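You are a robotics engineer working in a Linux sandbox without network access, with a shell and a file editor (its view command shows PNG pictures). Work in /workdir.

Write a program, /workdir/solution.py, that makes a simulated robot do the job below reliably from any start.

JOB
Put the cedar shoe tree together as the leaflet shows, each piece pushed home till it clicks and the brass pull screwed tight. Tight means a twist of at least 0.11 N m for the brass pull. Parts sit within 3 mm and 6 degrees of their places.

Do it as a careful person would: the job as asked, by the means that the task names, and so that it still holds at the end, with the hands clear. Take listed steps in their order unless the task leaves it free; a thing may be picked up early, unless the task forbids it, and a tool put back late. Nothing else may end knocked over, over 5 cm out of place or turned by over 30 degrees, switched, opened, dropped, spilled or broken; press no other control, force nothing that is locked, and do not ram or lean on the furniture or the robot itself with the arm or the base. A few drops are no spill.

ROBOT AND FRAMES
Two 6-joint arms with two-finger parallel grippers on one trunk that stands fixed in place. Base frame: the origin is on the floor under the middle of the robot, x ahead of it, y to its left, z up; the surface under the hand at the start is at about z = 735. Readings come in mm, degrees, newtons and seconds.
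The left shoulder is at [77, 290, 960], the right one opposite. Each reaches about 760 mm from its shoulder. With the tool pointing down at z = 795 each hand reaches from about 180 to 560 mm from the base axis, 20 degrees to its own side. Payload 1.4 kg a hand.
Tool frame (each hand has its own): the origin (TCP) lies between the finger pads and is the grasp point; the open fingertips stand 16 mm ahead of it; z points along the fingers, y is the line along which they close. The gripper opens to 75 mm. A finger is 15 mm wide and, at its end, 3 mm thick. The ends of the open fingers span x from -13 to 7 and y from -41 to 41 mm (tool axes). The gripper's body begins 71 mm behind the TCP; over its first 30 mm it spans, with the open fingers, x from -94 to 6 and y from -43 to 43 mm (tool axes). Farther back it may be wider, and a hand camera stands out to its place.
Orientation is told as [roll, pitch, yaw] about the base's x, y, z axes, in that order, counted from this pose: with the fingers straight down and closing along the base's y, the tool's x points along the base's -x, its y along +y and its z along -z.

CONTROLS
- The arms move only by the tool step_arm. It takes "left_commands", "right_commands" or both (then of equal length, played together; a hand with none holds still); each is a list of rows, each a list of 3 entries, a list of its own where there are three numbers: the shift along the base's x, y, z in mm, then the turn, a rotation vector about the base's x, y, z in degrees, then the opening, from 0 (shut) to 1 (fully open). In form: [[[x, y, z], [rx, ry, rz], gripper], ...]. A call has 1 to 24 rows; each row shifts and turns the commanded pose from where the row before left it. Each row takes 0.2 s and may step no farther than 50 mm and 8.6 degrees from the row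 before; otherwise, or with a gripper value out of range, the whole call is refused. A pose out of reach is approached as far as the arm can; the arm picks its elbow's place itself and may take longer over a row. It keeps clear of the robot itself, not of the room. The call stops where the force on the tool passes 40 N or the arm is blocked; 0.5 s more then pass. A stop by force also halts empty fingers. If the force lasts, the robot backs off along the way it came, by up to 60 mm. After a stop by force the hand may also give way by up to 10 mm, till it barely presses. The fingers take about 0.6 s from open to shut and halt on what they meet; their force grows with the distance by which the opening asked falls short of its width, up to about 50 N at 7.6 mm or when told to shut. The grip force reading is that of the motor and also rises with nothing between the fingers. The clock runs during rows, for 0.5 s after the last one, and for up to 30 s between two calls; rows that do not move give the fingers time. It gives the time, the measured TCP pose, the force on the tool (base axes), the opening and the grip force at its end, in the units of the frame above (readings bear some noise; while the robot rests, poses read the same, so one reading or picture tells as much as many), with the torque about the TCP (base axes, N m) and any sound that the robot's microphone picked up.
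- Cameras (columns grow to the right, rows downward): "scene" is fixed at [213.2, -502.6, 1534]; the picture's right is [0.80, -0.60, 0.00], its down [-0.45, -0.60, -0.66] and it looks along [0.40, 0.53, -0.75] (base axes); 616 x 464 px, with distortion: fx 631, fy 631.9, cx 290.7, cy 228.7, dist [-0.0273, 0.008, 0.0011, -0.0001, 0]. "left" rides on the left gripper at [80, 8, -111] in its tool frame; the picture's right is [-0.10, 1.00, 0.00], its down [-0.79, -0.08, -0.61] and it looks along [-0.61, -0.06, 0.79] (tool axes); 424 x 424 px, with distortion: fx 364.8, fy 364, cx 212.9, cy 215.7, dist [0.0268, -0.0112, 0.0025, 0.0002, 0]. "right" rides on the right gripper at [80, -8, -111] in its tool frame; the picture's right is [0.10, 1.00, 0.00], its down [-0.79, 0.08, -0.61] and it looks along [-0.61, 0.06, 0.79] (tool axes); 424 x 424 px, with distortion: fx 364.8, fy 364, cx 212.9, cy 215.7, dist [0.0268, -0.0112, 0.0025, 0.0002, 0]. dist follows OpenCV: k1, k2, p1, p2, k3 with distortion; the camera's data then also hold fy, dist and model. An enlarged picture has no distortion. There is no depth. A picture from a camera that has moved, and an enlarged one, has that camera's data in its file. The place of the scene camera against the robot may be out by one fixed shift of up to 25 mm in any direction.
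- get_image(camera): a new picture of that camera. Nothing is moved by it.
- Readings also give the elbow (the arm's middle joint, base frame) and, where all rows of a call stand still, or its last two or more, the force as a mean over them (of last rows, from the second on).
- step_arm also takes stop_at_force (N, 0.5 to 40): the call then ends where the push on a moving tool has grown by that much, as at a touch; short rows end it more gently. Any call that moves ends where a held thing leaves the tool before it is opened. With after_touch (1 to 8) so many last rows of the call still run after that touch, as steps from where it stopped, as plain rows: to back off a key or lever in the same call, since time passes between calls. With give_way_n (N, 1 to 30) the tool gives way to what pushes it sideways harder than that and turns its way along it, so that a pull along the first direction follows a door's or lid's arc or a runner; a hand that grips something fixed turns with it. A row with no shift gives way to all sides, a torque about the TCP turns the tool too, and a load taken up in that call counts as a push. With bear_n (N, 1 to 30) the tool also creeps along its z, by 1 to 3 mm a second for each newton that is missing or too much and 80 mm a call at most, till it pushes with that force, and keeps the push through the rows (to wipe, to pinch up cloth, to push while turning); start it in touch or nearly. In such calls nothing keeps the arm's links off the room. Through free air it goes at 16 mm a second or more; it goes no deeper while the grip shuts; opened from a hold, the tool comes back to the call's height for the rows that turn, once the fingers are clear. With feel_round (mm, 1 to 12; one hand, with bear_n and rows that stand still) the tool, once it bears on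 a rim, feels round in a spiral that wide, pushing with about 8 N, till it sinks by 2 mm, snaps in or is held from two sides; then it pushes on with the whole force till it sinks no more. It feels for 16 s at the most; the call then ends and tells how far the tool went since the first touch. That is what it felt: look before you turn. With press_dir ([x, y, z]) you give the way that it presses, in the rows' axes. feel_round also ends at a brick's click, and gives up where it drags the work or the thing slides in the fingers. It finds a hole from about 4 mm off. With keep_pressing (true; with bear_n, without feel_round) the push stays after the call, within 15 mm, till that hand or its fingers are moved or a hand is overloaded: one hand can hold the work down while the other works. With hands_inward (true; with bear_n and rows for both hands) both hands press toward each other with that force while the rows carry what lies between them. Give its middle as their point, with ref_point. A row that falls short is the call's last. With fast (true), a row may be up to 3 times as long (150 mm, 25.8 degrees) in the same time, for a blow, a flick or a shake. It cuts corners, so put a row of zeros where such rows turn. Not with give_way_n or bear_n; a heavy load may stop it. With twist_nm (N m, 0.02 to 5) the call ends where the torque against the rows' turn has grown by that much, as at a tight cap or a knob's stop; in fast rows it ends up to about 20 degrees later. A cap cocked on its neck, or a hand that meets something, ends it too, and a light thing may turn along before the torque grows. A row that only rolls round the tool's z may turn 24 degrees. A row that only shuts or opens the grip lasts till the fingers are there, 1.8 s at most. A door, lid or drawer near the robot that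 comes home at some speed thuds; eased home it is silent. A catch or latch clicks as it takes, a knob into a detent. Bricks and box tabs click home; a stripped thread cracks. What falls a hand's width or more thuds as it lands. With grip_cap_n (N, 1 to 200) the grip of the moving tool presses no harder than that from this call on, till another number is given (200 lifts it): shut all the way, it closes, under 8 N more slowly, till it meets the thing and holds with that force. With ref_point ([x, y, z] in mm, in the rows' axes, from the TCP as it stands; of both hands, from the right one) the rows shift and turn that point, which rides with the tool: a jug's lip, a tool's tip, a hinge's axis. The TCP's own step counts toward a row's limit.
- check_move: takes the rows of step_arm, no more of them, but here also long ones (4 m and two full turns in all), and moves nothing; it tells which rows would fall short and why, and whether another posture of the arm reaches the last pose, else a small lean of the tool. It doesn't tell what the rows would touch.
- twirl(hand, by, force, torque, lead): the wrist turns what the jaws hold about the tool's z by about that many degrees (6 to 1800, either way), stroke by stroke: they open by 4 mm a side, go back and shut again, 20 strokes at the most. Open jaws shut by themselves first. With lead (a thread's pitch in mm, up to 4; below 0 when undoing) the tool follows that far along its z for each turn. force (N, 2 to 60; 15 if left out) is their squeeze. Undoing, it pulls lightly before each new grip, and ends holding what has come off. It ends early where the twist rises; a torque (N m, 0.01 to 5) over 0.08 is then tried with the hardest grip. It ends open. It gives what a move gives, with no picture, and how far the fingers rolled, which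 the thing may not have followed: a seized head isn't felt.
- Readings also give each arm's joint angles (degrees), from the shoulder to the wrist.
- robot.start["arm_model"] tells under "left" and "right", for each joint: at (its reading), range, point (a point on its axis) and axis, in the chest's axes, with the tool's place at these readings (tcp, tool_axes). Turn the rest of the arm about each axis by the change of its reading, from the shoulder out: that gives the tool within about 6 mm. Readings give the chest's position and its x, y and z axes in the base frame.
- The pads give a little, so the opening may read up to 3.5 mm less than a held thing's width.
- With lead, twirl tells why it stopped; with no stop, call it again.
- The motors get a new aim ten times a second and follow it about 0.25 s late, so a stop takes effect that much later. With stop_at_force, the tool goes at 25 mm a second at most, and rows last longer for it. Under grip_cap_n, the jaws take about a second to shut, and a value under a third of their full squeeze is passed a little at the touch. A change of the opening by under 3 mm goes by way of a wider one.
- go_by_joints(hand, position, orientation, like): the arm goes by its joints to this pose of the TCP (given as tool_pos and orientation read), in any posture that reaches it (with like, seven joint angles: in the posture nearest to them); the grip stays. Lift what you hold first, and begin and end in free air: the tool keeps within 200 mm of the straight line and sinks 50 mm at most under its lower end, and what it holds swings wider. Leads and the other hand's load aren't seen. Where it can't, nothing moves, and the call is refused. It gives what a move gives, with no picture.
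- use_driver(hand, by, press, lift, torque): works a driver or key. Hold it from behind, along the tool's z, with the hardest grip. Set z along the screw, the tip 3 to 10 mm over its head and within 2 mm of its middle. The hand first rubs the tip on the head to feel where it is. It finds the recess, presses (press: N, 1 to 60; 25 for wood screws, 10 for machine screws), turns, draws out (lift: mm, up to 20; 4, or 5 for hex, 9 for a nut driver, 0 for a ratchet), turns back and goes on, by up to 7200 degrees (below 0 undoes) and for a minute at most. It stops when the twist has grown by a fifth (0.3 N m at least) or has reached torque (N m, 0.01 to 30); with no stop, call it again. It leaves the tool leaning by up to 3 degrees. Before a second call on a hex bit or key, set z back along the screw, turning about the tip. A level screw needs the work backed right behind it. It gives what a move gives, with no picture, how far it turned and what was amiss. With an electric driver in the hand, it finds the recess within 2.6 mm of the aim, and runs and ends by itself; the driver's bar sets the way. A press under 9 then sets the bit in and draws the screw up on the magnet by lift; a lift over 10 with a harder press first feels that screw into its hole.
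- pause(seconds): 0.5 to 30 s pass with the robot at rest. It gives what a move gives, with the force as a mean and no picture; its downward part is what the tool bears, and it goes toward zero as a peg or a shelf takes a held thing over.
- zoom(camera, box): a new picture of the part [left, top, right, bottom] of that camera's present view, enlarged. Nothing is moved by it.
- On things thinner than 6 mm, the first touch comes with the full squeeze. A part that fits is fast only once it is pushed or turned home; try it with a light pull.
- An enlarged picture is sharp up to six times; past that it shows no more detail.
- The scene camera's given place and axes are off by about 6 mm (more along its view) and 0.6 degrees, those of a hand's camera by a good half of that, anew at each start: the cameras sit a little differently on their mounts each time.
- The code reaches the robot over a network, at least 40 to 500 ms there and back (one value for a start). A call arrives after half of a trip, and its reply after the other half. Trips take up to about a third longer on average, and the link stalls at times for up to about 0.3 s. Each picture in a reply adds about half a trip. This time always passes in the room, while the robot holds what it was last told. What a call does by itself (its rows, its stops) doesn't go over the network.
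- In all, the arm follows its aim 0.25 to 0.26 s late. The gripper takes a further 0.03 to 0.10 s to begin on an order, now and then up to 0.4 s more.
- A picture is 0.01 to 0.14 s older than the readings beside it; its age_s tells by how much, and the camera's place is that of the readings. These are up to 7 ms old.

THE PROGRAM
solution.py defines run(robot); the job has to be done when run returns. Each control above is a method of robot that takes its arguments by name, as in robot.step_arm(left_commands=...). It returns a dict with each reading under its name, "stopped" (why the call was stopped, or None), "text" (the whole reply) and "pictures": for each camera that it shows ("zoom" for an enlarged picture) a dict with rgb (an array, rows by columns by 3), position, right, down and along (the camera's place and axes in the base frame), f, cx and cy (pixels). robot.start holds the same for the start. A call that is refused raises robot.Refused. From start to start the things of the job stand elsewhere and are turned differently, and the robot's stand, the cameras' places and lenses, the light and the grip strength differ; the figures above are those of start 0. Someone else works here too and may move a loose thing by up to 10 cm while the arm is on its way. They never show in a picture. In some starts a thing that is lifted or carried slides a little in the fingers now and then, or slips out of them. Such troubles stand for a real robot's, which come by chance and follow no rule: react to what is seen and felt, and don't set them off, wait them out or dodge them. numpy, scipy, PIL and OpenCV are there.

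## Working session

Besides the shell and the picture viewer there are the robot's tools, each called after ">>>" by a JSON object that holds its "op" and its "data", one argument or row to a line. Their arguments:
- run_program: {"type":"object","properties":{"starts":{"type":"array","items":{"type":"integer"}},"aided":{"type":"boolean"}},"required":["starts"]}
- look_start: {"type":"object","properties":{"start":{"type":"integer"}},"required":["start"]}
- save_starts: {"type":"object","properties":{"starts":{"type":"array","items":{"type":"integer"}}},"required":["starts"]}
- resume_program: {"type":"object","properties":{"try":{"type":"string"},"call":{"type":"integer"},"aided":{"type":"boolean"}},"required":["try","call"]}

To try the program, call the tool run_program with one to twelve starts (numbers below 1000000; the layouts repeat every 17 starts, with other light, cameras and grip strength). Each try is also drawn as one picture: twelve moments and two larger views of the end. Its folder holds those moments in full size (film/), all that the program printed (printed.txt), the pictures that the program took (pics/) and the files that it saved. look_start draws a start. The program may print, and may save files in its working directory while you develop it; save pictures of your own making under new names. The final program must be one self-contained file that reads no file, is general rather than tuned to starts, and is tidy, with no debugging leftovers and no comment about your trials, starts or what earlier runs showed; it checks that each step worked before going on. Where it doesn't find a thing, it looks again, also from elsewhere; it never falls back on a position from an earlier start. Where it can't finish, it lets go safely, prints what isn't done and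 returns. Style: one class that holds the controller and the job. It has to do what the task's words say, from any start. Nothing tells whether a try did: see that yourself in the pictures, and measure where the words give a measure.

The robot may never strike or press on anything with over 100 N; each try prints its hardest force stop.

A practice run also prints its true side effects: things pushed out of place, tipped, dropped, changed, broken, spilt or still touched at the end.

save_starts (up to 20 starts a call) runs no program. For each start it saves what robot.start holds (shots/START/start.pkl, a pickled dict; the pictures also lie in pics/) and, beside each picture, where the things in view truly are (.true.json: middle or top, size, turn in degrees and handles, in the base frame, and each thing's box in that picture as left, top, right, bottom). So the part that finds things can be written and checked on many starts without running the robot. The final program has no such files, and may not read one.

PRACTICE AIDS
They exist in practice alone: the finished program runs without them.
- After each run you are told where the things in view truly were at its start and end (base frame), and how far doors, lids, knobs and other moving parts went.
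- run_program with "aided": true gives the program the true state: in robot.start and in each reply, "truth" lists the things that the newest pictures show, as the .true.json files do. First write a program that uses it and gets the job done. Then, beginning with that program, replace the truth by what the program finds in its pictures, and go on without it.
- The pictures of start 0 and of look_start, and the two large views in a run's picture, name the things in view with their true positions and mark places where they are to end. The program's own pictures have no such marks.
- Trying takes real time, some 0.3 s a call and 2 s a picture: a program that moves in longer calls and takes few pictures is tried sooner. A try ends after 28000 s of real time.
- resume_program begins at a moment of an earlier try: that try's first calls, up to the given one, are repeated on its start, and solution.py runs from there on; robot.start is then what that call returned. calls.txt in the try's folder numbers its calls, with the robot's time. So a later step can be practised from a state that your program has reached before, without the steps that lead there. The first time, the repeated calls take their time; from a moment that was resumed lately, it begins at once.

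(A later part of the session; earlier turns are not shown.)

```bash
cd /workdir && cat src/03_core.py
```

```text
class ShoeTreeJob:
    """The controller (sensing, seeing, moving) and the steps of the job."""

    def __init__(self, robot):
        self.robot = robot
        self.left, self.right = self.arms = [self.make_arm("left", 0), self.make_arm("right", 12)]
        along_x = frame(turn=(0, 90, 0))
        tube = [turned([(-53.5, 2.8), (-51.3, 4.5), (51.3, 4.5), (53.5, 2.8)], along_x)]
        pull = [turned([(12, 7.7), (16, 12.3), (24.3, 12.3), (27.3, 8.5), (28.7, 3)]),
                turned([(0, 7.7), (12, 7.7)])]
        stud = turned([(50, 3), (60.5, 3), (62, 1.8)], frame((-22, 0, 0)))
        self.hand = [piece([[x, y, z] for x, z in corners for y in (-half, half)], "dark")
                     for half, corners in HAND]
        standing = [Record(pose=np.eye(4), yaws=range(0, 360, 12))]
        lying = [Record(pose=frame((0, 0, z)), yaws=range(-180, 0, 6)) for z in (18, 4.5)]
        upright = Record(pose=np.eye(4), yaws=[0])
        fallen = Record(pose=frame((0, 0, 7.4), (0, 74, 0)), yaws=range(0, 360, 20))
        self.things = []
        self.toe = self.make_thing("toe block", [carved(TOE_CORNERS)], TOE_GRIP, standing)
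        self.toe.holes = [turned([(-0.2, 4.8), (0, 4.8)], frame((0, y, z + 0.6)) @ along_x, "hole")
                          for _, y, z in TUBE_SEATS]
        self.wing = self.make_thing("side wing", [carved(WING_CORNERS)], WING_GRIP, standing)
        self.heel = self.make_thing("heel block", [carved(HEEL_CORNERS), stud], HEEL_GRIP, standing)
        self.tubes = [self.make_thing(name, tube, TUBE_GRIP, lying, spin=3)
                      for name in ("first tube", "second tube")]
        self.pull = self.make_thing("brass pull", pull, SCREW_GRIP, [upright, fallen], spin=5)
        self.beds, self.surveyed, self.bare = {}, *np.zeros((2, len(CELLS)), bool)
        arm_spread = [1.5, 2, 2, 2.5, 2.5, 2.5, 4, 3, 5, 0.3, 0.3, 0.3]
        self.cov = np.diag(np.r_[arm_spread, arm_spread, np.zeros(6 * len(self.things))] ** 2)
        self.clicks = self.fitted = 0
        self.sense(robot.start)
        for arm in self.arms:
            arm.command, arm.opening = arm.read, min(1.0, arm.gap / FULL_GAP)
            arm.camera = inverse(arm.read) @ camera_pose(robot.start["pictures"][arm.name])

    def make_arm(self, name, slot):
        start = self.robot.start
        model = start["arm_model"][name]
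        chest = np.eye(4)
        chest[:3, :3], chest[:3, 3] = np.transpose(start["chest axes"]), start["chest position"]
        axes = np.array(model["axis"])[JOINTS] @ chest[:3, :3].T
        tool = Rotation.from_matrix(chest[:3, :3] @ np.transpose(model["tool_axes"]))
        return Record(name=name, slot=slot, zero=np.array(model["at"])[JOINTS],
                      limits=np.array(model["range"])[JOINTS],
                      axes=axes / np.linalg.norm(axes, axis=1)[:, None],
                      points=apply(chest, np.array(model["point"])[JOINTS]),
                      zero_pose=frame(apply(chest, model["tcp"]), tool.as_rotvec(degrees=True)),
                      offsets=np.zeros(6), mount=np.zeros(6), sag=np.zeros(6), way=np.zeros(6),
                      q=None, table_colour=None, calibrated=False, astray=False)

    def make_thing(self, name, pieces, grip, rests, spin=None):
        """rests: the ways it can lie on the table; spin: the turn that its outline doesn't show."""
        thing = Record(name=name, pieces=pieces, grip=grip, rests=rests, spin=spin, holes=[],
                       pose=None, origin=None, last=None, holder=None, seen=None,
                       slot=24 + 6 * len(self.things), middle=pieces[0].points.mean(0))
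        self.things.append(thing)
        return thing

    # ---- What is known: readings and the filter

    def sense(self, reply):
        """Takes in a reply's readings."""
        for arm in self.arms:
            turn = Rotation.from_euler("xyz", reply[arm.name + "_orientation"], degrees=True)
            pose = frame(reply[arm.name + "_tool_pos"], turn.as_rotvec(degrees=True)) @ DOWN
            self.note_pose(arm, pose, np.array(reply[arm.name + "_joint angles"])[JOINTS])
            arm.gap, arm.twist = reply[arm.name + "_finger_gap"], reply[arm.name + "_ft_torque"][2]
        self.clicks += "snap" in reply["text"] or "click" in reply["text"]
        return reply

    def note_pose(self, arm, pose, angles):
        """Notes a tool's pose as read. The joint offsets grow less sure as the arm moves."""
        q = joints_for(arm, pose, angles, -5.0)[0]
        if arm.q is not None:
            moved, index = np.abs(q - arm.q), arm.slot + np.arange(6)
            self.cov[index, index] += (0.002 * moved + 0.0008 * moved.mean()
                                       + 0.01 * np.minimum(moved, 1.0))
        arm.read, arm.q = pose, q

    def tool(self, arm, change=None):
        """The true pose of an arm's tool."""
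        extra = 0 if change is None else change[arm.slot:arm.slot + 6]
        return forward(arm, arm.q + arm.offsets + extra)[0]

    def where(self, thing, change=None):
        """The true pose of a thing in the base frame."""
        pose = thing.pose if change is None else nudged(thing.pose, change[thing.slot:][:6])
        return self.tool(thing.holder, change) @ pose if thing.holder else pose

    def camera(self, view, change=None):
        arm = view.arm
        mount = arm.mount + (0 if change is None else change[arm.slot + 6:arm.slot + 12])
        return self.tool(arm, change) @ shifted(arm.camera, mount[:3]) @ frame(turn=mount[3:])

    def seen_from(self, view, thing, change=None):
        """A thing's pose in the camera's frame; None stands for the camera's own gripper."""
        pose = self.where(thing, change) if thing else self.tool(view.arm, change)
        return inverse(self.camera(view, change)) @ pose

    def sensitivity(self, view, thing, change):
        """How that pose changes with the filter's state."""
        slots = set(range(view.arm.slot, view.arm.slot + 12))
        if thing:
            slots |= set(range(thing.slot, thing.slot + 6))
            if thing.holder:
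                slots |= set(range(thing.holder.slot, thing.holder.slot + 6))
        pose, jacobian = self.seen_from(view, thing, change), np.zeros((6, len(change)))
        for slot in slots:
            probe = change.copy()
            probe[slot] += 0.01
            jacobian[:, slot] = twist(pose, self.seen_from(view, thing, probe)) / 0.01
        return pose, jacobian

    def absorb(self, view, thing, fit):
        """Updates the filter with a fitted outline."""
        change = np.zeros(len(self.cov))
        for _ in range(3):
            pose, jacobian = self.sensitivity(view, thing, change)
            spread = jacobian @ self.cov @ jacobian.T + 0.12 ** 2 * np.eye(6)
            gain = self.cov @ jacobian.T @ np.linalg.inv(np.eye(6) + fit.weight @ spread)
            change = gain @ (fit.pull - fit.weight @ (twist(fit.pose, pose) - jacobian @ change))
        self.cov -= gain @ fit.weight @ jacobian @ self.cov
        self.cov = (self.cov + self.cov.T) / 2
        for arm in self.arms:
            arm.offsets = arm.offsets + change[arm.slot:arm.slot + 6]
            arm.mount = arm.mount + change[arm.slot + 6:arm.slot + 12]
        for other in self.things:
            if other.pose is not None:
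                other.pose = nudged(other.pose, change[other.slot:other.slot + 6])

    def doubt(self, thing, shift, turn, afresh=False):
        """Allows that a thing has moved: along the table, or between the fingers."""
        block = slice(thing.slot, thing.slot + 6)
        if afresh:
            self.cov[block, :] = self.cov[:, block] = 0
        if thing.holder:
            to_thing = np.kron(np.eye(2), thing.pose[:3, :3].T)
            to_thing[:3, 3:] = np.radians(np.cross(thing.pose[:3, :3].T, thing.pose[:3, 3])) * -1
            spread = to_thing * [shift, shift / 3, shift, turn / 2, turn, turn / 2]
        else:
            rise = min(shift, 3.0) * (thing.pose[2, 3] > TABLE + 40)
            spread = np.kron(np.eye(2), thing.pose[:3, :3].T) * [shift, shift, rise, 0, 0, turn]
        if thing.spin:
            spread[thing.spin] = 0
        self.cov[block, block] += spread @ spread.T

    def lay(self, thing, pose, shift=3.0, turn=3.0):
        """Notes that a thing lies on the table at about this pose."""
        rest = min(thing.rests, key=lambda rest: np.linalg.norm(
            (pose[2] - rest.pose[2] - (0, 0, 0, TABLE)) * (30, 30, 30, 1)))
        yaw = heading(pose @ inverse(rest.pose)) if len(rest.yaws) > 1 else 0.0
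        thing.holder, thing.pose = None, on_table(*pose[:2, 3], yaw) @ rest.pose
        self.doubt(thing, shift, turn, afresh=True)

    def forget(self, thing):
        """Notes that a thing has to be found anew, and where it was last."""
        if thing.pose is not None:
            thing.last = apply(self.where(thing), thing.middle)[:2]
        thing.holder = thing.pose = None

    # ---- Seeing

    def picture(self, arm):
        """A hand camera's view, taken once the arm has stopped swinging."""
        for _ in range(6):
            before, picture = arm.read, self.robot.get_image(camera=arm.name)["pictures"][arm.name]
            self.note_pose(arm, camera_pose(picture) @ inverse(arm.camera), arm.q)
            if np.linalg.norm(stride(before, arm.read)) < 2.2:
                break
        rgb = picture["rgb"].astype(np.float32)
        view = Record(arm=arm, size=np.array(rgb.shape[1::-1]),
                      focal=np.array([picture["f"], picture.get("fy", picture["f"])]),
                      centre=np.array([picture["cx"], picture["cy"]]))
        lens = np.c_[np.r_[np.diag(view.focal), [[0, 0]]], np.r_[view.centre, 1]]
        grid = cv2.initUndistortRectifyMap(lens, np.array(picture.get("dist", np.zeros(5))), None,
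                                           lens, rgb.shape[1::-1], cv2.CV_32FC1)
        rgb = cv2.remap(rgb, *grid, cv2.INTER_CUBIC, borderMode=cv2.BORDER_REPLICATE).clip(0)
        if arm.table_colour is None:
            arm.table_colour = np.median(rgb[20:170, 60:-60].reshape(-1, 3), axis=0) + 6
        colour_maps(view, rgb, arm.table_colour)
        view.grippers = {hand.name: gripper_pieces(hand.gap) for hand in self.arms}
        return view

    def solids(self, view, apart_from=None):
        """All known things and both grippers, as (piece, pose in the camera's frame)."""
        back, found = inverse(self.camera(view)), []
        for thing in self.things:
            if thing is not apart_from and thing.pose is not None:
                found += [(part, back @ self.where(thing)) for part in thing.pieces + thing.holes]
        for hand in self.arms:
            if hand is not apart_from:
                pose = back @ self.tool(hand)
                found += [(part, pose) for part in view.grippers[hand.name]]
        return found

    def measure(self, view, pieces, pose, reach, others):
        """Edge offsets (mm) along the visible outline, and how a change of pose moves them."""
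        rows, whole = [], 0
        for part in pieces:
            scale = max(apply(pose, part.points)[:, 2].mean(), 60) / view.focal[0]
            points, normals = outline(view, part, pose, max(2.0, 1.2 / scale))
            pixels = project(view, points)
            seam = 2.0 * (part.material == "wood")
            siblings = [solid(other, pose, 0.3 + seam * (other.material == "wood"))
                        for other in pieces if other is not part]
            keep = ~covered(points, part.material, siblings)
            whole += keep.sum()
            keep &= ((pixels > 5) & (pixels < view.size - 6)).all(1)
            keep[keep] = ~covered(points[keep], part.material, others)
            if not keep.any():
                continue
            points, normals, pixels = points[keep], normals[keep], pixels[keep]
            offsets, found = find_edges(view, pixels, normals, part.material,
                                        np.ceil(max(1.5, reach / scale)))
            column, row = (pixels + 2.5 * normals).round().astype(int).T
            scales = points[:, 2] / view.focal[0]
            outward = np.c_[normals, -(normals * points[:, :2]).sum(1) / points[:, 2]]
            outward = outward @ pose[:3, :3]
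            lever = np.radians(np.cross(apply(inverse(pose), points), outward))
            sector = np.floor(np.arctan2(normals[:, 1], normals[:, 0]) * 4 / np.pi)
            rim = glancing_rim(part, points @ pose[:3, :3], outward)
            table = np.c_[outward, lever, scales, rim, offsets * scales + rim, found, sector]
            rows.append(table[found | ~view.murky[row, column]])
        rows = np.vstack(rows) if rows else np.zeros((0, 11))
        return rows[:, :8], rows[:, 8], rows[:, 9] > 0, rows[:, 10], whole

    def fit(self, view, thing, pieces, start, spread, reach):
        """Fits an outline from a guessed pose; quality is the share of it that lies on edges."""
        others = [solid(part, pose, MARGINS[part.material])
                  for part, pose in self.solids(view, thing or view.arm)]
        # Beside the pose, two biases are fitted: of all edges, and of the brass's mirroring rim.
        prior = np.diag(1 / np.r_[np.ones(6), 0.3, 0.05 if thing and thing.holder else 1.0] ** 2)
        prior[:6, :6] = np.linalg.inv(spread + 0.12 ** 2 * np.eye(6))
        state, reaches = np.zeros(8), [reach]
        while reaches[-1] > 0.8:
            reaches.append(reaches[-1] * 0.75)
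        for reach in reaches + reaches[-1:] * 2:
            pose = nudged(start, state[:6])
            slopes, offsets, found, sectors, whole = self.measure(view, pieces, pose, reach, others)
            if found.sum() < 8:
                return Record(quality=0.0, shown=len(found) / max(whole, 1), count=len(found))
            pixel, error = slopes[:, 6], offsets - slopes[:, 6:] @ state[6:]
            noise = np.hypot(np.hypot(0.25, 0.5 * pixel), 0.4 * reach)
            weights = found / noise ** 2 / (1 + (2 * error / noise) ** 2)
            normal = slopes.T @ (slopes * weights[:, None])
            state += np.linalg.solve(normal + prior, slopes.T @ (weights * error) - prior @ state)
        pull = slopes.T @ (weights * offsets)
        lump = normal[:6, 6:] @ np.linalg.inv(normal[6:, 6:] + prior[6:, 6:])
        close = found & (np.abs(error) < np.maximum(0.45, 0.8 * pixel) + 0.7 * slopes[:, 7])
        _, sector, crowd = np.unique(sectors, return_inverse=True, return_counts=True)
        quality = np.average(close, weights=1 / np.maximum(crowd[sector], 4))
        strain = state @ prior @ state
        if among(thing, self.tubes) and not thing.holder:
            # Its outline hardly tells a tube on the rest from one on the table; the ground does.
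            raised = np.sign(thing.pose[2, 3] - TABLE - 10)
            quality -= 2 * max(0.0, raised * (bare_beside(view, pose) - 0.55))
        return Record(pose=pose, weight=normal[:6, :6] - lump @ normal[6:, :6],
                      pull=pull[:6] - lump @ pull[6:], shown=len(found) / whole, count=len(found),
                      quality=quality - 0.01 * max(0.0, strain - 20), strain=strain)

    def expect(self, view, thing):
        """Where a thing should show in the camera's frame, and the covariance of that."""
        pose, jacobian = self.sensitivity(view, thing, np.zeros(len(self.cov)))
        return pose, jacobian @ self.cov @ jacobian.T

    def track(self, view, thing, pieces, needed=True):
        """Looks for pieces where they are expected. True: seen; False: gone; None: unclear."""
        settled, best = self.cov, None
        for shift, turn, penalty in [(0.15, 0.15, 0.0), (4.0, 6.0, 0.06)][:1 + needed]:
            self.cov = settled.copy()
            if thing:
                self.doubt(thing, shift, turn)
            pose, spread = self.expect(view, thing)
            sigma = np.sqrt(np.abs(np.diag(spread)))
            reach = np.clip(2 * (sigma[:3].max() + 0.8 * sigma[3:].max()), 2.0, 10.0)
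            fit = self.fit(view, thing, pieces, pose, spread, reach)
            fit.cov, fit.quality = self.cov, fit.quality - penalty
            fit.hidden = fit.count < (40 if not needed else 10 if fit.shown > 0.2 else 20)
            if not best or (fit.quality > best.quality and not fit.hidden):
                best = fit
            if best.hidden or best.quality > 0.85:
                break
        if best.hidden or best.quality < (0.6 if needed else 0.8):
            self.cov = settled
            return None if best.hidden or best.quality > 0.5 else False
        self.cov = best.cov
        self.absorb(view, thing, best)
        return True

    def guesses(self, view, thing):
        """Poses on the table at which a thing's shape covers patches of its colour, best first."""
        material, camera = thing.pieces[0].material, self.camera(view)
        mask = cv2.morphologyEx(view.patch[material].astype(np.uint8), cv2.MORPH_CLOSE,
                                np.ones((3, 3)))
        evidence = 2 * mask.astype(np.float32) - 1
        for part, pose in self.solids(view, thing):
            corners = apply(pose, part.points)
            if (corners[:, 2] > 12).all():
                hull = cv2.convexHull(project(view, corners).astype(np.int32))
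                cv2.fillConvexPoly(evidence, hull, 0)
            elif part.material == "dark":
                evidence[view.murky] = 0

        def under(pixel, lying):
            """The thing, lying this way, where its outline shows round this pixel."""
            aim, centre = pixel, apply(lying, thing.middle)
            for _ in range(3):
                ray = camera[:3, :3] @ np.r_[(aim - view.centre) / view.focal, 1]
                spot = camera[:3, 3] + ray * (camera[2, 3] - centre[2]) / max(-ray[2], 0.1)
                pose = shifted(lying, spot - centre)
                corners = apply(inverse(camera) @ pose, thing.pieces[0].points)
                aim = aim + np.clip(pixel - project(view, corners).mean(0), -50, 50)
            return pose

        ways = [on_table(0, 0, yaw) @ rest.pose for rest in thing.rests for yaw in rest.yaws]
        pad, found = 150, []
        padded = cv2.copyMakeBorder(evidence, pad, pad, pad, pad, cv2.BORDER_CONSTANT, value=0)
        _, _, boxes, middles = cv2.connectedComponentsWithStats((evidence > 0).astype(np.uint8))
        for (x, y, width, height, area), middle in zip(boxes[1:], middles[1:]):
            for lying in ways if area > 60 else []:
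                pose = inverse(camera) @ under(middle, lying)
                shapes = [project(view, apply(pose, part.points)) - middle
                          for part in thing.pieces[:2] if part.material == material]
                half = int(np.abs(np.vstack(shapes)).max()) + 5
                if half > pad or pose[2, 3] > 750:
                    continue
                stamp = np.zeros((2 * half + 1, 2 * half + 1), np.float32)
                for shape in shapes:
                    hull = cv2.convexHull((8 * (shape + half)).astype(np.int32))
                    cv2.fillConvexPoly(stamp, hull, 1, shift=3)
                if area < 0.25 * stamp.sum():
                    continue
                rim = cv2.dilate(stamp, np.ones((7, 7))) - stamp
                window = padded[y + pad - half:y + height + pad + half,
                                x + pad - half:x + width + pad + half]
                scores = cv2.matchTemplate(window, stamp / stamp.sum() - rim / rim.sum(),
                                           cv2.TM_CCORR)
                _, score, _, peak = cv2.minMaxLoc(scores)
                found.append((score, under(np.add(peak, (x, y)), lying)))
        found.sort(key=lambda guess: -guess[0])
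        chosen = []
        for score, pose in found:
            gaps = [twist(pose @ frame(thing.middle), other @ frame(thing.middle))
                    for other in chosen]
            new = all(np.linalg.norm(gap[:3]) > 12 or np.linalg.norm(gap[3:]) > 21 for gap in gaps)
            if score > 0.8 and new and pose[0, 3] < FARTHEST and len(chosen) < 10:
                chosen.append(pose)
        if thing is self.pull and self.toe.pose is not None and not among(self.heel, self.things):
            chosen.append(self.over_stud(3, 0))
        return chosen

    def slips(self, thing):
        """Poses to which a held thing may have slid down or swung round in the fingers."""
        down = -self.tool(thing.holder)[2, :3] * [1, 0, 1]
        return [frame(down * drop, (0, swing, 0)) @ thing.pose
                for drop in (0, 10, 20) for swing in (0, -15, 15, -30, 30)]

    def detect(self, view, thing):
        """Looks for a thing anywhere in this picture: on the table, or between the fingers."""
        known, settled, fits = thing.pose, self.cov.copy(), []
        for pose in self.slips(thing) if thing.holder else self.guesses(view, thing):
            thing.pose = pose
            self.doubt(thing, 6.0, 8.0, afresh=True)
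            fit = self.fit(view, thing, thing.pieces, *self.expect(view, thing), 5.0)
            if fit.quality > 0.75 and (fit.count > 25 if thing.holder else fit.shown > 0.6):
                unusual = abs(pose[2, 3] - TABLE - thing.rests[0].pose[2, 3]) > 1
                fit.guess, fit.score = pose, 100 * fit.quality - fit.strain - 8 * unusual
                fits.append(fit)
        thing.pose, self.cov = known, settled
        if known is not None:
            pose, spread = self.expect(view, thing)
            for fit in sorted(fits, key=lambda fit: -fit.score):
                gap = twist(pose, fit.pose)
                blend = np.eye(6) + (spread + np.eye(6)) @ fit.weight
                alike = thing.holder or abs(fit.guess[2, 3] - known[2, 3]) < 5
                if alike and gap @ fit.weight @ np.linalg.solve(blend, gap) < 25:
                    self.absorb(view, thing, fit)
                    return True
        if thing is self.pull and not thing.holder:
            # Any small brass thing looks somewhat like the pull.
            fits = [fit for fit in fits if fit.quality > 0.88 and fit.shown > 0.9]
        if fits:
            best = max(fits, key=lambda fit: fit.score)
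            thing.pose = best.guess
            self.doubt(thing, 8.0 if thing.holder else 50.0, 15.0, afresh=True)
            self.absorb(view, thing, best)
        return bool(fits)
```

```bash
cd /workdir && cat src/04_move.py
```

```text
    def look(self, arm, *wanted):
        """Takes a picture and follows all parts in it. True if the wanted ones are seen."""
        view = self.picture(arm)
        if not arm.calibrated and arm.gap > FULL_GAP - 2:
            arm.calibrated = bool(self.track(view, None, view.grippers[arm.name][:4]))
        for thing in sorted(self.things, key=lambda thing: thing.holder is not arm):
            needed, known = among(thing, wanted), thing.pose is not None
            seen = known and self.track(view, thing, thing.pieces, needed)
            from_behind = known and inverse(self.seen_from(view, thing))[0, 3] < -60
            if not seen and thing.holes and from_behind:
                seen = self.track(view, thing, thing.holes, needed) or seen
            if not seen and (needed or (seen is False and known and not thing.holder)):
                seen = self.detect(view, thing) or seen
            if seen and among(thing, self.tubes) and thing.pose[2, 3] > TABLE + 10:
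                self.beds[thing.name] = apply(thing.pose, BED)
            thing.seen = seen
        if self.camera(view)[2, 3] > TABLE + 280:
            self.map_table(view)
        return all(thing.seen for thing in wanted)

    def map_table(self, view):
        """Notes which spots of the table this picture shows, and which of them are bare."""
        points = apply(inverse(self.camera(view)), CELLS)
        pixels = project(view, points)
        shown = ((pixels > 2) & (pixels < view.size - 3)).all(1)
        known = [solid(part, pose, 8.0) for part, pose in self.solids(view)]
        shown[shown] = ~covered(points[shown], None, known)
        column, row = pixels[shown].astype(int).T
        self.surveyed |= shown
        self.bare[shown] |= view.bare[row, column]

    def see(self, arm, *wanted, dimly=()):
        """Makes sure, with a second picture if need be, that these things are in sight; of those
        that may show only dimly, that they have not gone."""
        for _ in range(2):
            self.look(arm, *wanted, *dimly)
            missing = [thing for thing in wanted if not thing.seen]
            missing += [thing for thing in dimly if thing.seen is False]
            if not missing:
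                return
        raise Trouble(f"the {missing[0].name} is not where it should be")

    # ---- Moving

    def drive(self, arm, path, **options):
        """Sends an arm through commanded poses. Gives the reason if it was stopped."""
        rows = []
        for pose in path:
            start, step = arm.command, stride(arm.command, pose)
            count = 1 + int(max(np.linalg.norm(step[:3]) / 49, np.linalg.norm(step[3:]) / 8.4))
            for share in np.arange(1, count + 1) / count:
                step = stride(arm.command, between(start, pose, share))
                shift, turn = step[:3].round(1), step[3:].round(2)
                rows.append([shift.tolist(), turn.tolist(), arm.opening])
                spot = arm.command[:3, 3] + shift
                arm.command = frame(turn=turn) @ arm.command
                arm.command[:3, 3] = spot
        for first in range(0, len(rows), 24):
            commands = {arm.name + "_commands": rows[first:first + 24]}
            try:
                reply = self.sense(self.robot.step_arm(**commands, **options))
            except self.robot.Refused as refusal:
                arm.command, arm.astray = arm.read, True
                raise Trouble(f"a move was refused ({refusal})") from refusal
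            arm.astray |= "out of reach" in reply["text"]
            for hand in self.arms if reply["stopped"] else []:
                hand.command, hand.astray = hand.read, True
            for thing in self.things:
                if thing.holder and thing.holder.gap < 0.4 * thing.grip.width:
                    self.forget(thing)
                    raise Trouble(f"the {thing.name} has slipped out of the fingers")
            if reply["stopped"]:
                return reply["stopped"]
        return None

    def settle(self, arm):
        """Waits till an arm has stopped swinging."""
        for _ in range(5):
            before = arm.read
            self.drive(arm, [arm.command])
            if np.linalg.norm(stride(before, arm.read)) < 1.0:
                break

    def commands(self, arm, poses, loads=None):
        """Commands that take the tool through true poses, allowing for friction and for loads."""
        q, path = arm.q + arm.offsets, []
        for index, pose in enumerate(poses):
            before, q = q, joints_for(arm, pose, q)[0]
            arm.way = np.clip((q - before) / 0.04, -1, 1)
            arm.aim = q - arm.offsets + arm.sag + FRICTION * arm.way
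            if loads is not None:
                force, point = loads[index]
                wrench = np.r_[np.degrees(force), np.cross(point - pose[:3, 3], force)] / 1000
                arm.aim = arm.aim + np.degrees(forward(arm, q)[1].T @ wrench / STIFFNESS)
            count = 1 + int(np.abs(q - before)[:3].max() / 9)
            path += [forward(arm, arm.aim - (q - before) * left / count)[0]
                     for left in reversed(range(count))]
        return path

    def glide(self, arm, *goals, speed):
        """Moves through true poses, wherever that ends; speed is in mm a row."""
        stretched = joints_for(arm, goals[-1], arm.q)[0][2] < STRETCHED
        path = self.commands(arm, paced(self.tool(arm), goals, speed / (1 + stretched)))
        if stretched:
            # Spread over the time of one swing, the last step does not set the arm swinging.
            before = ([arm.command] + path)[-2]
            path[-1:] = [between(before, path[-1], share) for share in np.linspace(0.2, 1, 5)]
        stopped = self.drive(arm, path + path[-1:] * 2)
        if stopped:
            raise Trouble(f"the {arm.name} arm was stopped ({stopped})")

    def move(self, arm, *goals, speed=40.0, corrections=0, within=16.0):
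        """Moves through free air, learning by how much the arm sags. After a stop the pose that
        the robot aims at is not known well (astray), and is taken from where the arm ends up."""
        for _ in range(1 + corrections + arm.astray):
            astray, arm.astray = arm.astray, False
            self.glide(arm, *goals, speed=speed)
            if np.linalg.norm(stride(self.tool(arm), goals[-1])[:3]) > 5:
                self.settle(arm)
            goals, miss = goals[-1:], stride(self.tool(arm), goals[-1])
            distance = np.linalg.norm(miss[:3])
            if astray or arm.astray:
                arm.command = forward(arm, arm.q + arm.sag + FRICTION * arm.way)[0]
            elif distance > 16:
                break
            else:
                lag = np.clip(arm.aim - arm.q - FRICTION * arm.way, -2.5, 2.5)
                arm.sag = arm.sag + 0.5 * np.abs(arm.way) * (lag - arm.sag)
            if distance < 1.0 and np.linalg.norm(miss[3:]) < 0.5:
                break
        if distance > within:
            arm.astray = True
            raise Trouble(f"the {arm.name} hand fell {distance:.0f} mm short of its goal")

    def travel(self, arm, goal, height=100.0):
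        """Moves to a pose with the tool this high over the table, turning as the wrist allows."""
        start, level = self.tool(arm), TABLE + height
        step = stride(start, goal)
        if np.linalg.norm(step[:2]) < 25 and np.abs(step[3:]).max() < 30:
            return self.move(arm, goal)
        first, last = [shifted(end, (0, 0, max(0.0, level - end[2, 3]))) for end in (start, goal)]
        return self.move(arm, first, *self.arc(arm, first, last), goal)

    def arc(self, arm, first, last):
        """Poses on the straight line from one to another, turned as the joints would turn them."""
        q_first, q_last = joints_for(arm, first, arm.q)[0], self.posture(arm, last)[0]
        route = []
        for share in np.linspace(0, 1, 2 + int(np.abs(q_last - q_first).max() / 30))[1:-1]:
            pose = forward(arm, q_first + share * (q_last - q_first))[0]
            pose[:3, 3] = between(first, last, share)[:3, 3]
            route.append(pose)
        return route + [last]

    def set_gap(self, arm, gap, rows=1, **options):
        arm.opening = float(np.clip(gap / FULL_GAP, 0, 1))
        self.drive(arm, [arm.command] * rows, **options)

    def posture(self, arm, pose, margin=0.0):
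        """The joint angles for a pose, with the elbow up, and by how much they miss it."""
        toward = pose[:2, 3] - arm.points[0, :2]
        bearing = np.degrees(np.arctan2(toward[1], toward[0]))
        roll = (heading(pose @ DOWN) - bearing + 180) % 360 - 180
        signs = np.sign([arm.axes[0, 2], -arm.axes[5] @ arm.zero_pose[:3, 2]])
        seed = np.array([signs[0] * bearing, 40, 110, 30, 90, signs[1] * np.clip(roll, -100, 100)])
        return joints_for(arm, pose, seed, margin)

    def reachable(self, arm, pose, points=(), spare=0.0):
        """Whether the arm reaches a pose with the hand clear of shelf, table and these points."""
        for part in self.hand:
            x, _, z = apply(pose, part.points).T
            planes = solid(part, pose, 3.0)[1]
            if (z < np.where(x < SHELF[0], SHELF[1], TABLE + 3)).any():
                return False
            if len(points) and (points @ planes[:, :3].T + planes[:, 3]).max(1).min() < 0:
                return False
        return self.posture(arm, pose, LEEWAY + spare)[1] < 0.5
```

```bash
cd /workdir && cat src/05_job.py
```

```text
    # ---- Finding and handling parts

    def lookout(self, arm, spot, height=340.0):
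        """A pose from which the arm's camera sees a spot on the table above the fingertips."""
        toward = np.subtract(spot, arm.points[0, :2])
        bearing = np.degrees(np.arctan2(toward[1], toward[0]))
        back = max(np.linalg.norm(toward) - 190, 60)
        lean = np.degrees(np.arctan2(back, height)) - 24
        over = frame((*spot, TABLE + height), (0, 0, bearing))
        return over @ frame((-back, 0, 0), (0, -lean, 0)) @ DOWN @ frame((-80, 0, 111))

    def park(self, arm):
        goal = hand_pose((285, np.sign(arm.points[0, 1]) * 390, TABLE + 190), 0, 5)
        if np.linalg.norm(stride(self.tool(arm), goal)) > 30:
            self.travel(arm, goal, height=170)

    def survey(self, wanted, strict=True):
        """Looks over the table, from one place after another, till these things are found."""
        lost = [thing.last for thing in wanted if thing.pose is None and thing.last is not None]
        for name, spot in [("left" if y > 0 else "right", (x, y)) for x, y in lost] + LOOKOUTS:
            arm, other = self.arms if name == "left" else self.arms[::-1]
            found = all(thing.pose is not None for thing in wanted)
            if (found and arm.calibrated) or any(thing.holder is arm for thing in self.things):
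                continue
            if abs(other.read[1, 3]) < 200:
                self.park(other)
            arm.opening = 1.0
            if self.reachable(arm, self.lookout(arm, spot), spare=-5.0):
                self.travel(arm, self.lookout(arm, spot), height=170)
                self.look(arm, *wanted)
        for thing in wanted:
            if strict and thing.pose is None:
                raise Trouble(f"the {thing.name} is not to be found")

    def plan_grasp(self, arm, thing, grip, lying=None):
        """The reachable grasp nearest to the wanted one, or None: a turn of the thing's frame,
        the tool's pose in the thing's frame, and that pose squared up in the turned frame."""
        lying, points = self.where(thing) if lying is None else lying, self.obstacles(thing)
        options = [(lean, roll, yaw, turn) for lean in grip.leans for yaw in grip.yaws
                   for roll in range(-grip.roll, grip.roll + 1, 4) for turn in grip.turns]
        options.sort(key=lambda o: abs(o[0] - grip.leans[0]) + 1.5 * abs(o[1])
                     + abs(o[2] - grip.yaws[0]) + abs(o[3] - grip.turns[0]) / 12)
        tip = (*grip.tip[:2], max(grip.tip[2], TABLE + 1 - lying[2, 3]))
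        for lean, roll, yaw, turn in options:
            turn, grasp = frame(turn=(0, 0, turn)), hand_pose(tip, yaw, lean, roll)
            if self.approachable(arm, lying @ turn @ grasp, points):
                return Record(turn=turn, pose=turn @ grasp,
                              square=hand_pose(tip, grip.yaws[0], lean))
        return None

    def approachable(self, arm, pose, points, spare=0.0):
        return all(self.reachable(arm, end, points, spare) for end in (pose, pose @ frame(HOVER)))

    def close_in(self, arm, thing, grip):
        """Finds a thing and brings the open fingers round it, following it if it is moved."""
        upright = self.where(thing)[2, 2]
        for _ in range(5):
            if thing.pose is None:
                self.survey([thing])
            if abs(self.where(thing)[2, 2] - upright) > 0.3:
                raise Trouble(f"the {thing.name} does not lie as it did")
            other = self.left if arm is self.right else self.right
            if not any(part.holder is other for part in self.things):
                self.park(other)
            grasp, planned = self.plan_grasp(arm, thing, grip), self.where(thing)
            if grasp is None:
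                self.forget(thing)
                raise Trouble(f"the {thing.name} is out of reach")
            arm.opening = 1.0
            for back in HOVER, (0, 0, -grip.clearance):
                self.travel(arm, self.where(thing) @ grasp.pose @ frame(back))
                if not self.look(arm, thing):
                    self.forget(thing)
                    break
                moved = twist(planned, self.where(thing))
                if np.linalg.norm(moved[:3]) > 30 or np.linalg.norm(moved[3:]) > 10:
                    break
            else:
                arm.opening = grip.gap / FULL_GAP
                goal = self.where(thing) @ grasp.pose
                self.move(arm, goal @ frame((0, 0, 5 - grip.clearance)))
                self.move(arm, goal, speed=15, corrections=2, within=7.0)
                return grasp
        raise Trouble(f"the {thing.name} could not be kept in sight")

    def pick(self, arm, thing, grip=None):
        """Grips a thing and sees how it sits in the fingers."""
        grip = grip or thing.grip
        grasp = self.close_in(arm, thing, grip)
        lying = self.where(thing)
        thing.origin = lying @ grasp.turn
        self.set_gap(arm, 0, grip_cap_n=grip.force)
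        miss = twist(thing.origin @ grasp.square, self.tool(arm))
        # The fingers square up a round thing; a block may stay as askew as it lay.
        for skew in ([0, 0] if thing.spin else [0, 0.5, 1]) * (abs(arm.gap - grip.width) < 5):
            thing.holder = arm
            thing.pose = inverse(nudged(grasp.square, miss * [1, 0, 1, skew, 1, skew]))
            self.doubt(thing, 1.0, 1.5, afresh=True)
            if self.look(arm, thing):
                return
        self.lay(thing, lying, 10.0, 10.0)
        self.withdraw(arm, grip.gap)
        raise Trouble(f"the {thing.name} could not be gripped")

    def bring(self, thing, pose, **options):
        """Moves a held thing through free air, straight to a pose."""
        self.move(thing.holder, pose @ inverse(thing.pose), **options)

    def ease(self, thing, pose, speed):
        """Moves a held thing toward a pose, where it may touch something."""
        self.glide(thing.holder, pose @ inverse(thing.pose), speed=speed)

    def safe_level(self, thing, route):
        """The height at which a held thing and the hand pass over all along these poses."""
        bodies = [np.vstack([part.points for part in thing.pieces])]
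        bodies += [apply(inverse(thing.pose), part.points) for part in self.hand]
        points, level = self.obstacles(thing), TABLE
        for pose in paced(route[0], route[1:], 15):
            flat = inverse(frame(pose[:3, 3], (0, 0, heading(pose))))
            spots = apply(flat, points)[:, :2]
            for body in bodies:
                corners = apply(flat @ pose, body)
                low, high = corners.min(0), corners.max(0)
                under = ((spots > low[:2] - (10, 20)) & (spots < high[:2] + (10, 20))).all(1)
                level = max(level, points[under, 2].max(initial=TABLE - 13) + 25 - low[2])
        return level

    def carry(self, thing, pose):
        """Carries a held thing to above a pose, as low as the way allows and keeping to the
        robot's side of the table; then sees whether it has slid in the fingers."""
        start = self.where(thing)
        corner = between(start, pose, 0.5)
        if pose[0, 3] < start[0, 3]:
            corner[:2, 3] = pose[0, 3], start[1, 3]
        route = start, corner, pose
        level = max(self.safe_level(thing, route), start[2, 3], pose[2, 3] + 10)
        route = [shifted(stop, (0, 0, level - stop[2, 3])) @ inverse(thing.pose) for stop in route]
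        self.move(thing.holder, *route, speed=30)
        self.see(thing.holder, thing)

    def put_down(self, thing, pose):
        arm = thing.holder
        self.carry(thing, pose)
        self.bring(thing, shifted(pose, (0, 0, 10)), speed=20)
        self.see(arm, thing)
        self.ease(thing, shifted(pose, (0, 0, -2)), speed=5)
        self.lay(thing, self.where(thing))
        self.withdraw(arm, arm.gap + 16)
        self.see(arm, thing)

    def withdraw(self, arm, gap):
        """Opens the fingers, draws them back along their length and opens them wide."""
        self.set_gap(arm, gap, rows=2)
        self.move(arm, self.tool(arm) @ frame((0, 0, -60)), speed=15)
        arm.opening = 1.0
        self.move(arm, self.tool(arm) @ frame((25, 0, -35)))

    # ---- Room to work

    def obstacles(self, *apart_from):
        """Points on all that is known to stand on the table."""
        points = list(self.beds.values()) + [np.full((1, 3), 1e4)]
        for thing in self.things:
            if thing.pose is not None and not thing.holder and not among(thing, apart_from):
                for part in thing.pieces:
                    middle = part.points.mean(0)
                    points += [apply(thing.pose, middle + (part.points[::2] - middle) * share)
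                               for share in (1.0, 0.6, 0.2)]
        return np.vstack(points)

    def clutter(self):
        """Spots of the table that have never been seen bare, though nothing known is there."""
        spots = CELLS[self.surveyed & ~self.bare]
        return spots[KDTree(self.obstacles()[:, :2]).query(spots[:, :2])[0] > 16]

    def find_site(self, thing, areas, best, swings, suits):
        """The place nearest to the best x, y and heading that has these areas free and suits."""
        points, clutter, sites = self.obstacles(thing), self.clutter(), []
        for x, y, swing in product(range(256, NEAR, 8), range(-280, 181, 20), swings):
            site = on_table(x, y, best[2] + swing)
            free = room(site, areas, points).min()
            cost = 0.2 * abs(x - best[0]) + 0.06 * abs(y - best[1]) + 12 * abs(swing) / max(swings)
            if free > 10:
                cost += np.clip(40 - room(site, areas, clutter), 0, 40).sum() / 4
                sites.append((cost - min(free, 25), site))
        sites.sort(key=lambda entry: entry[0])
        return next((site for _, site in sites[:600] if suits(site)), None)

    def within_reach(self, works, points, spare, site):
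        return all(self.reachable(getattr(self, name), site @ hand_pose(*pose), points, spare)
                   for work in works for name, *pose in work.poses)

    def stage(self, part, work):
        """Moves the toe, if need be, to a place for this work; best to one for all that follows."""
        toe, points = self.where(self.toe), self.obstacles(self.toe, part)
        if (toe[0, 3] < NEAR and room(toe, work.areas, points).min() > 0
                and (room(toe, work.areas, self.clutter()) < 10).sum() < 6
                and self.within_reach([work], points, 0.0, toe)):
            return
        self.pick(self.right, self.toe)
        for works in [work, REAR_WORK], [work]:
            site = self.find_site(self.toe, [area for each in works for area in each.areas],
                                  (325, -80, -90), (0, -8, 8, -16, 16),
                                  partial(self.within_reach, works, points, 3.0))
            if site is not None:
                return self.put_down(self.toe, site)
        raise Trouble("there is no room to work")

    def relay_pull(self, arm, grip, rest):
        """Lays the pull down in this way where it can be taken further; False if out of reach."""
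        pull, points = self.pull, self.obstacles(self.pull)
        grasp = self.plan_grasp(arm, pull, grip)

        def suits(site):
            if not self.approachable(arm, site @ rest.pose @ grasp.square, points, 2.0):
                return False
            if rest is pull.rests[0]:
                return self.plan_grasp(self.left, pull, SCREW_GRIP, on_table(*site[:2, 3], 0))
            return any(self.approachable(arm, site @ pose, points, 5.0) for pose in righting)

        righting = [rest.pose @ hand_pose(way.tip, way.yaws[0], way.leans[0])
                    for way in RIGHTING_GRIPS]
        if not grasp:
            return False
        best = 400, 20, heading(self.where(pull) @ grasp.turn)
        site = self.find_site(pull, [(-40, 40, -40, 40)], best, range(-90, 91, 30), suits)
        if site is None:
            return False
        self.pick(arm, pull, grip)
        self.put_down(pull, site @ rest.pose)
        return True

    def ready_pull(self):
        """Sees to it that the pull stands where the left hand can take it from above."""
        upright, fallen = self.pull.rests
        for _ in range(4):
            if self.pull.pose[2, 2] < 0.9:
                ways = [(grip, upright) for grip in RIGHTING_GRIPS]
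                ways += [(grip, fallen) for grip in SHIFTING_GRIPS]
            elif self.plan_grasp(self.left, self.pull, SCREW_GRIP):
                return
            else:
                ways = [(FETCH_GRIP, upright)]
            if not any(self.relay_pull(arm, *way) for way in ways for arm in self.arms[::-1]):
                break
        self.forget(self.pull)
        raise Trouble("the brass pull cannot be stood up within reach")
```

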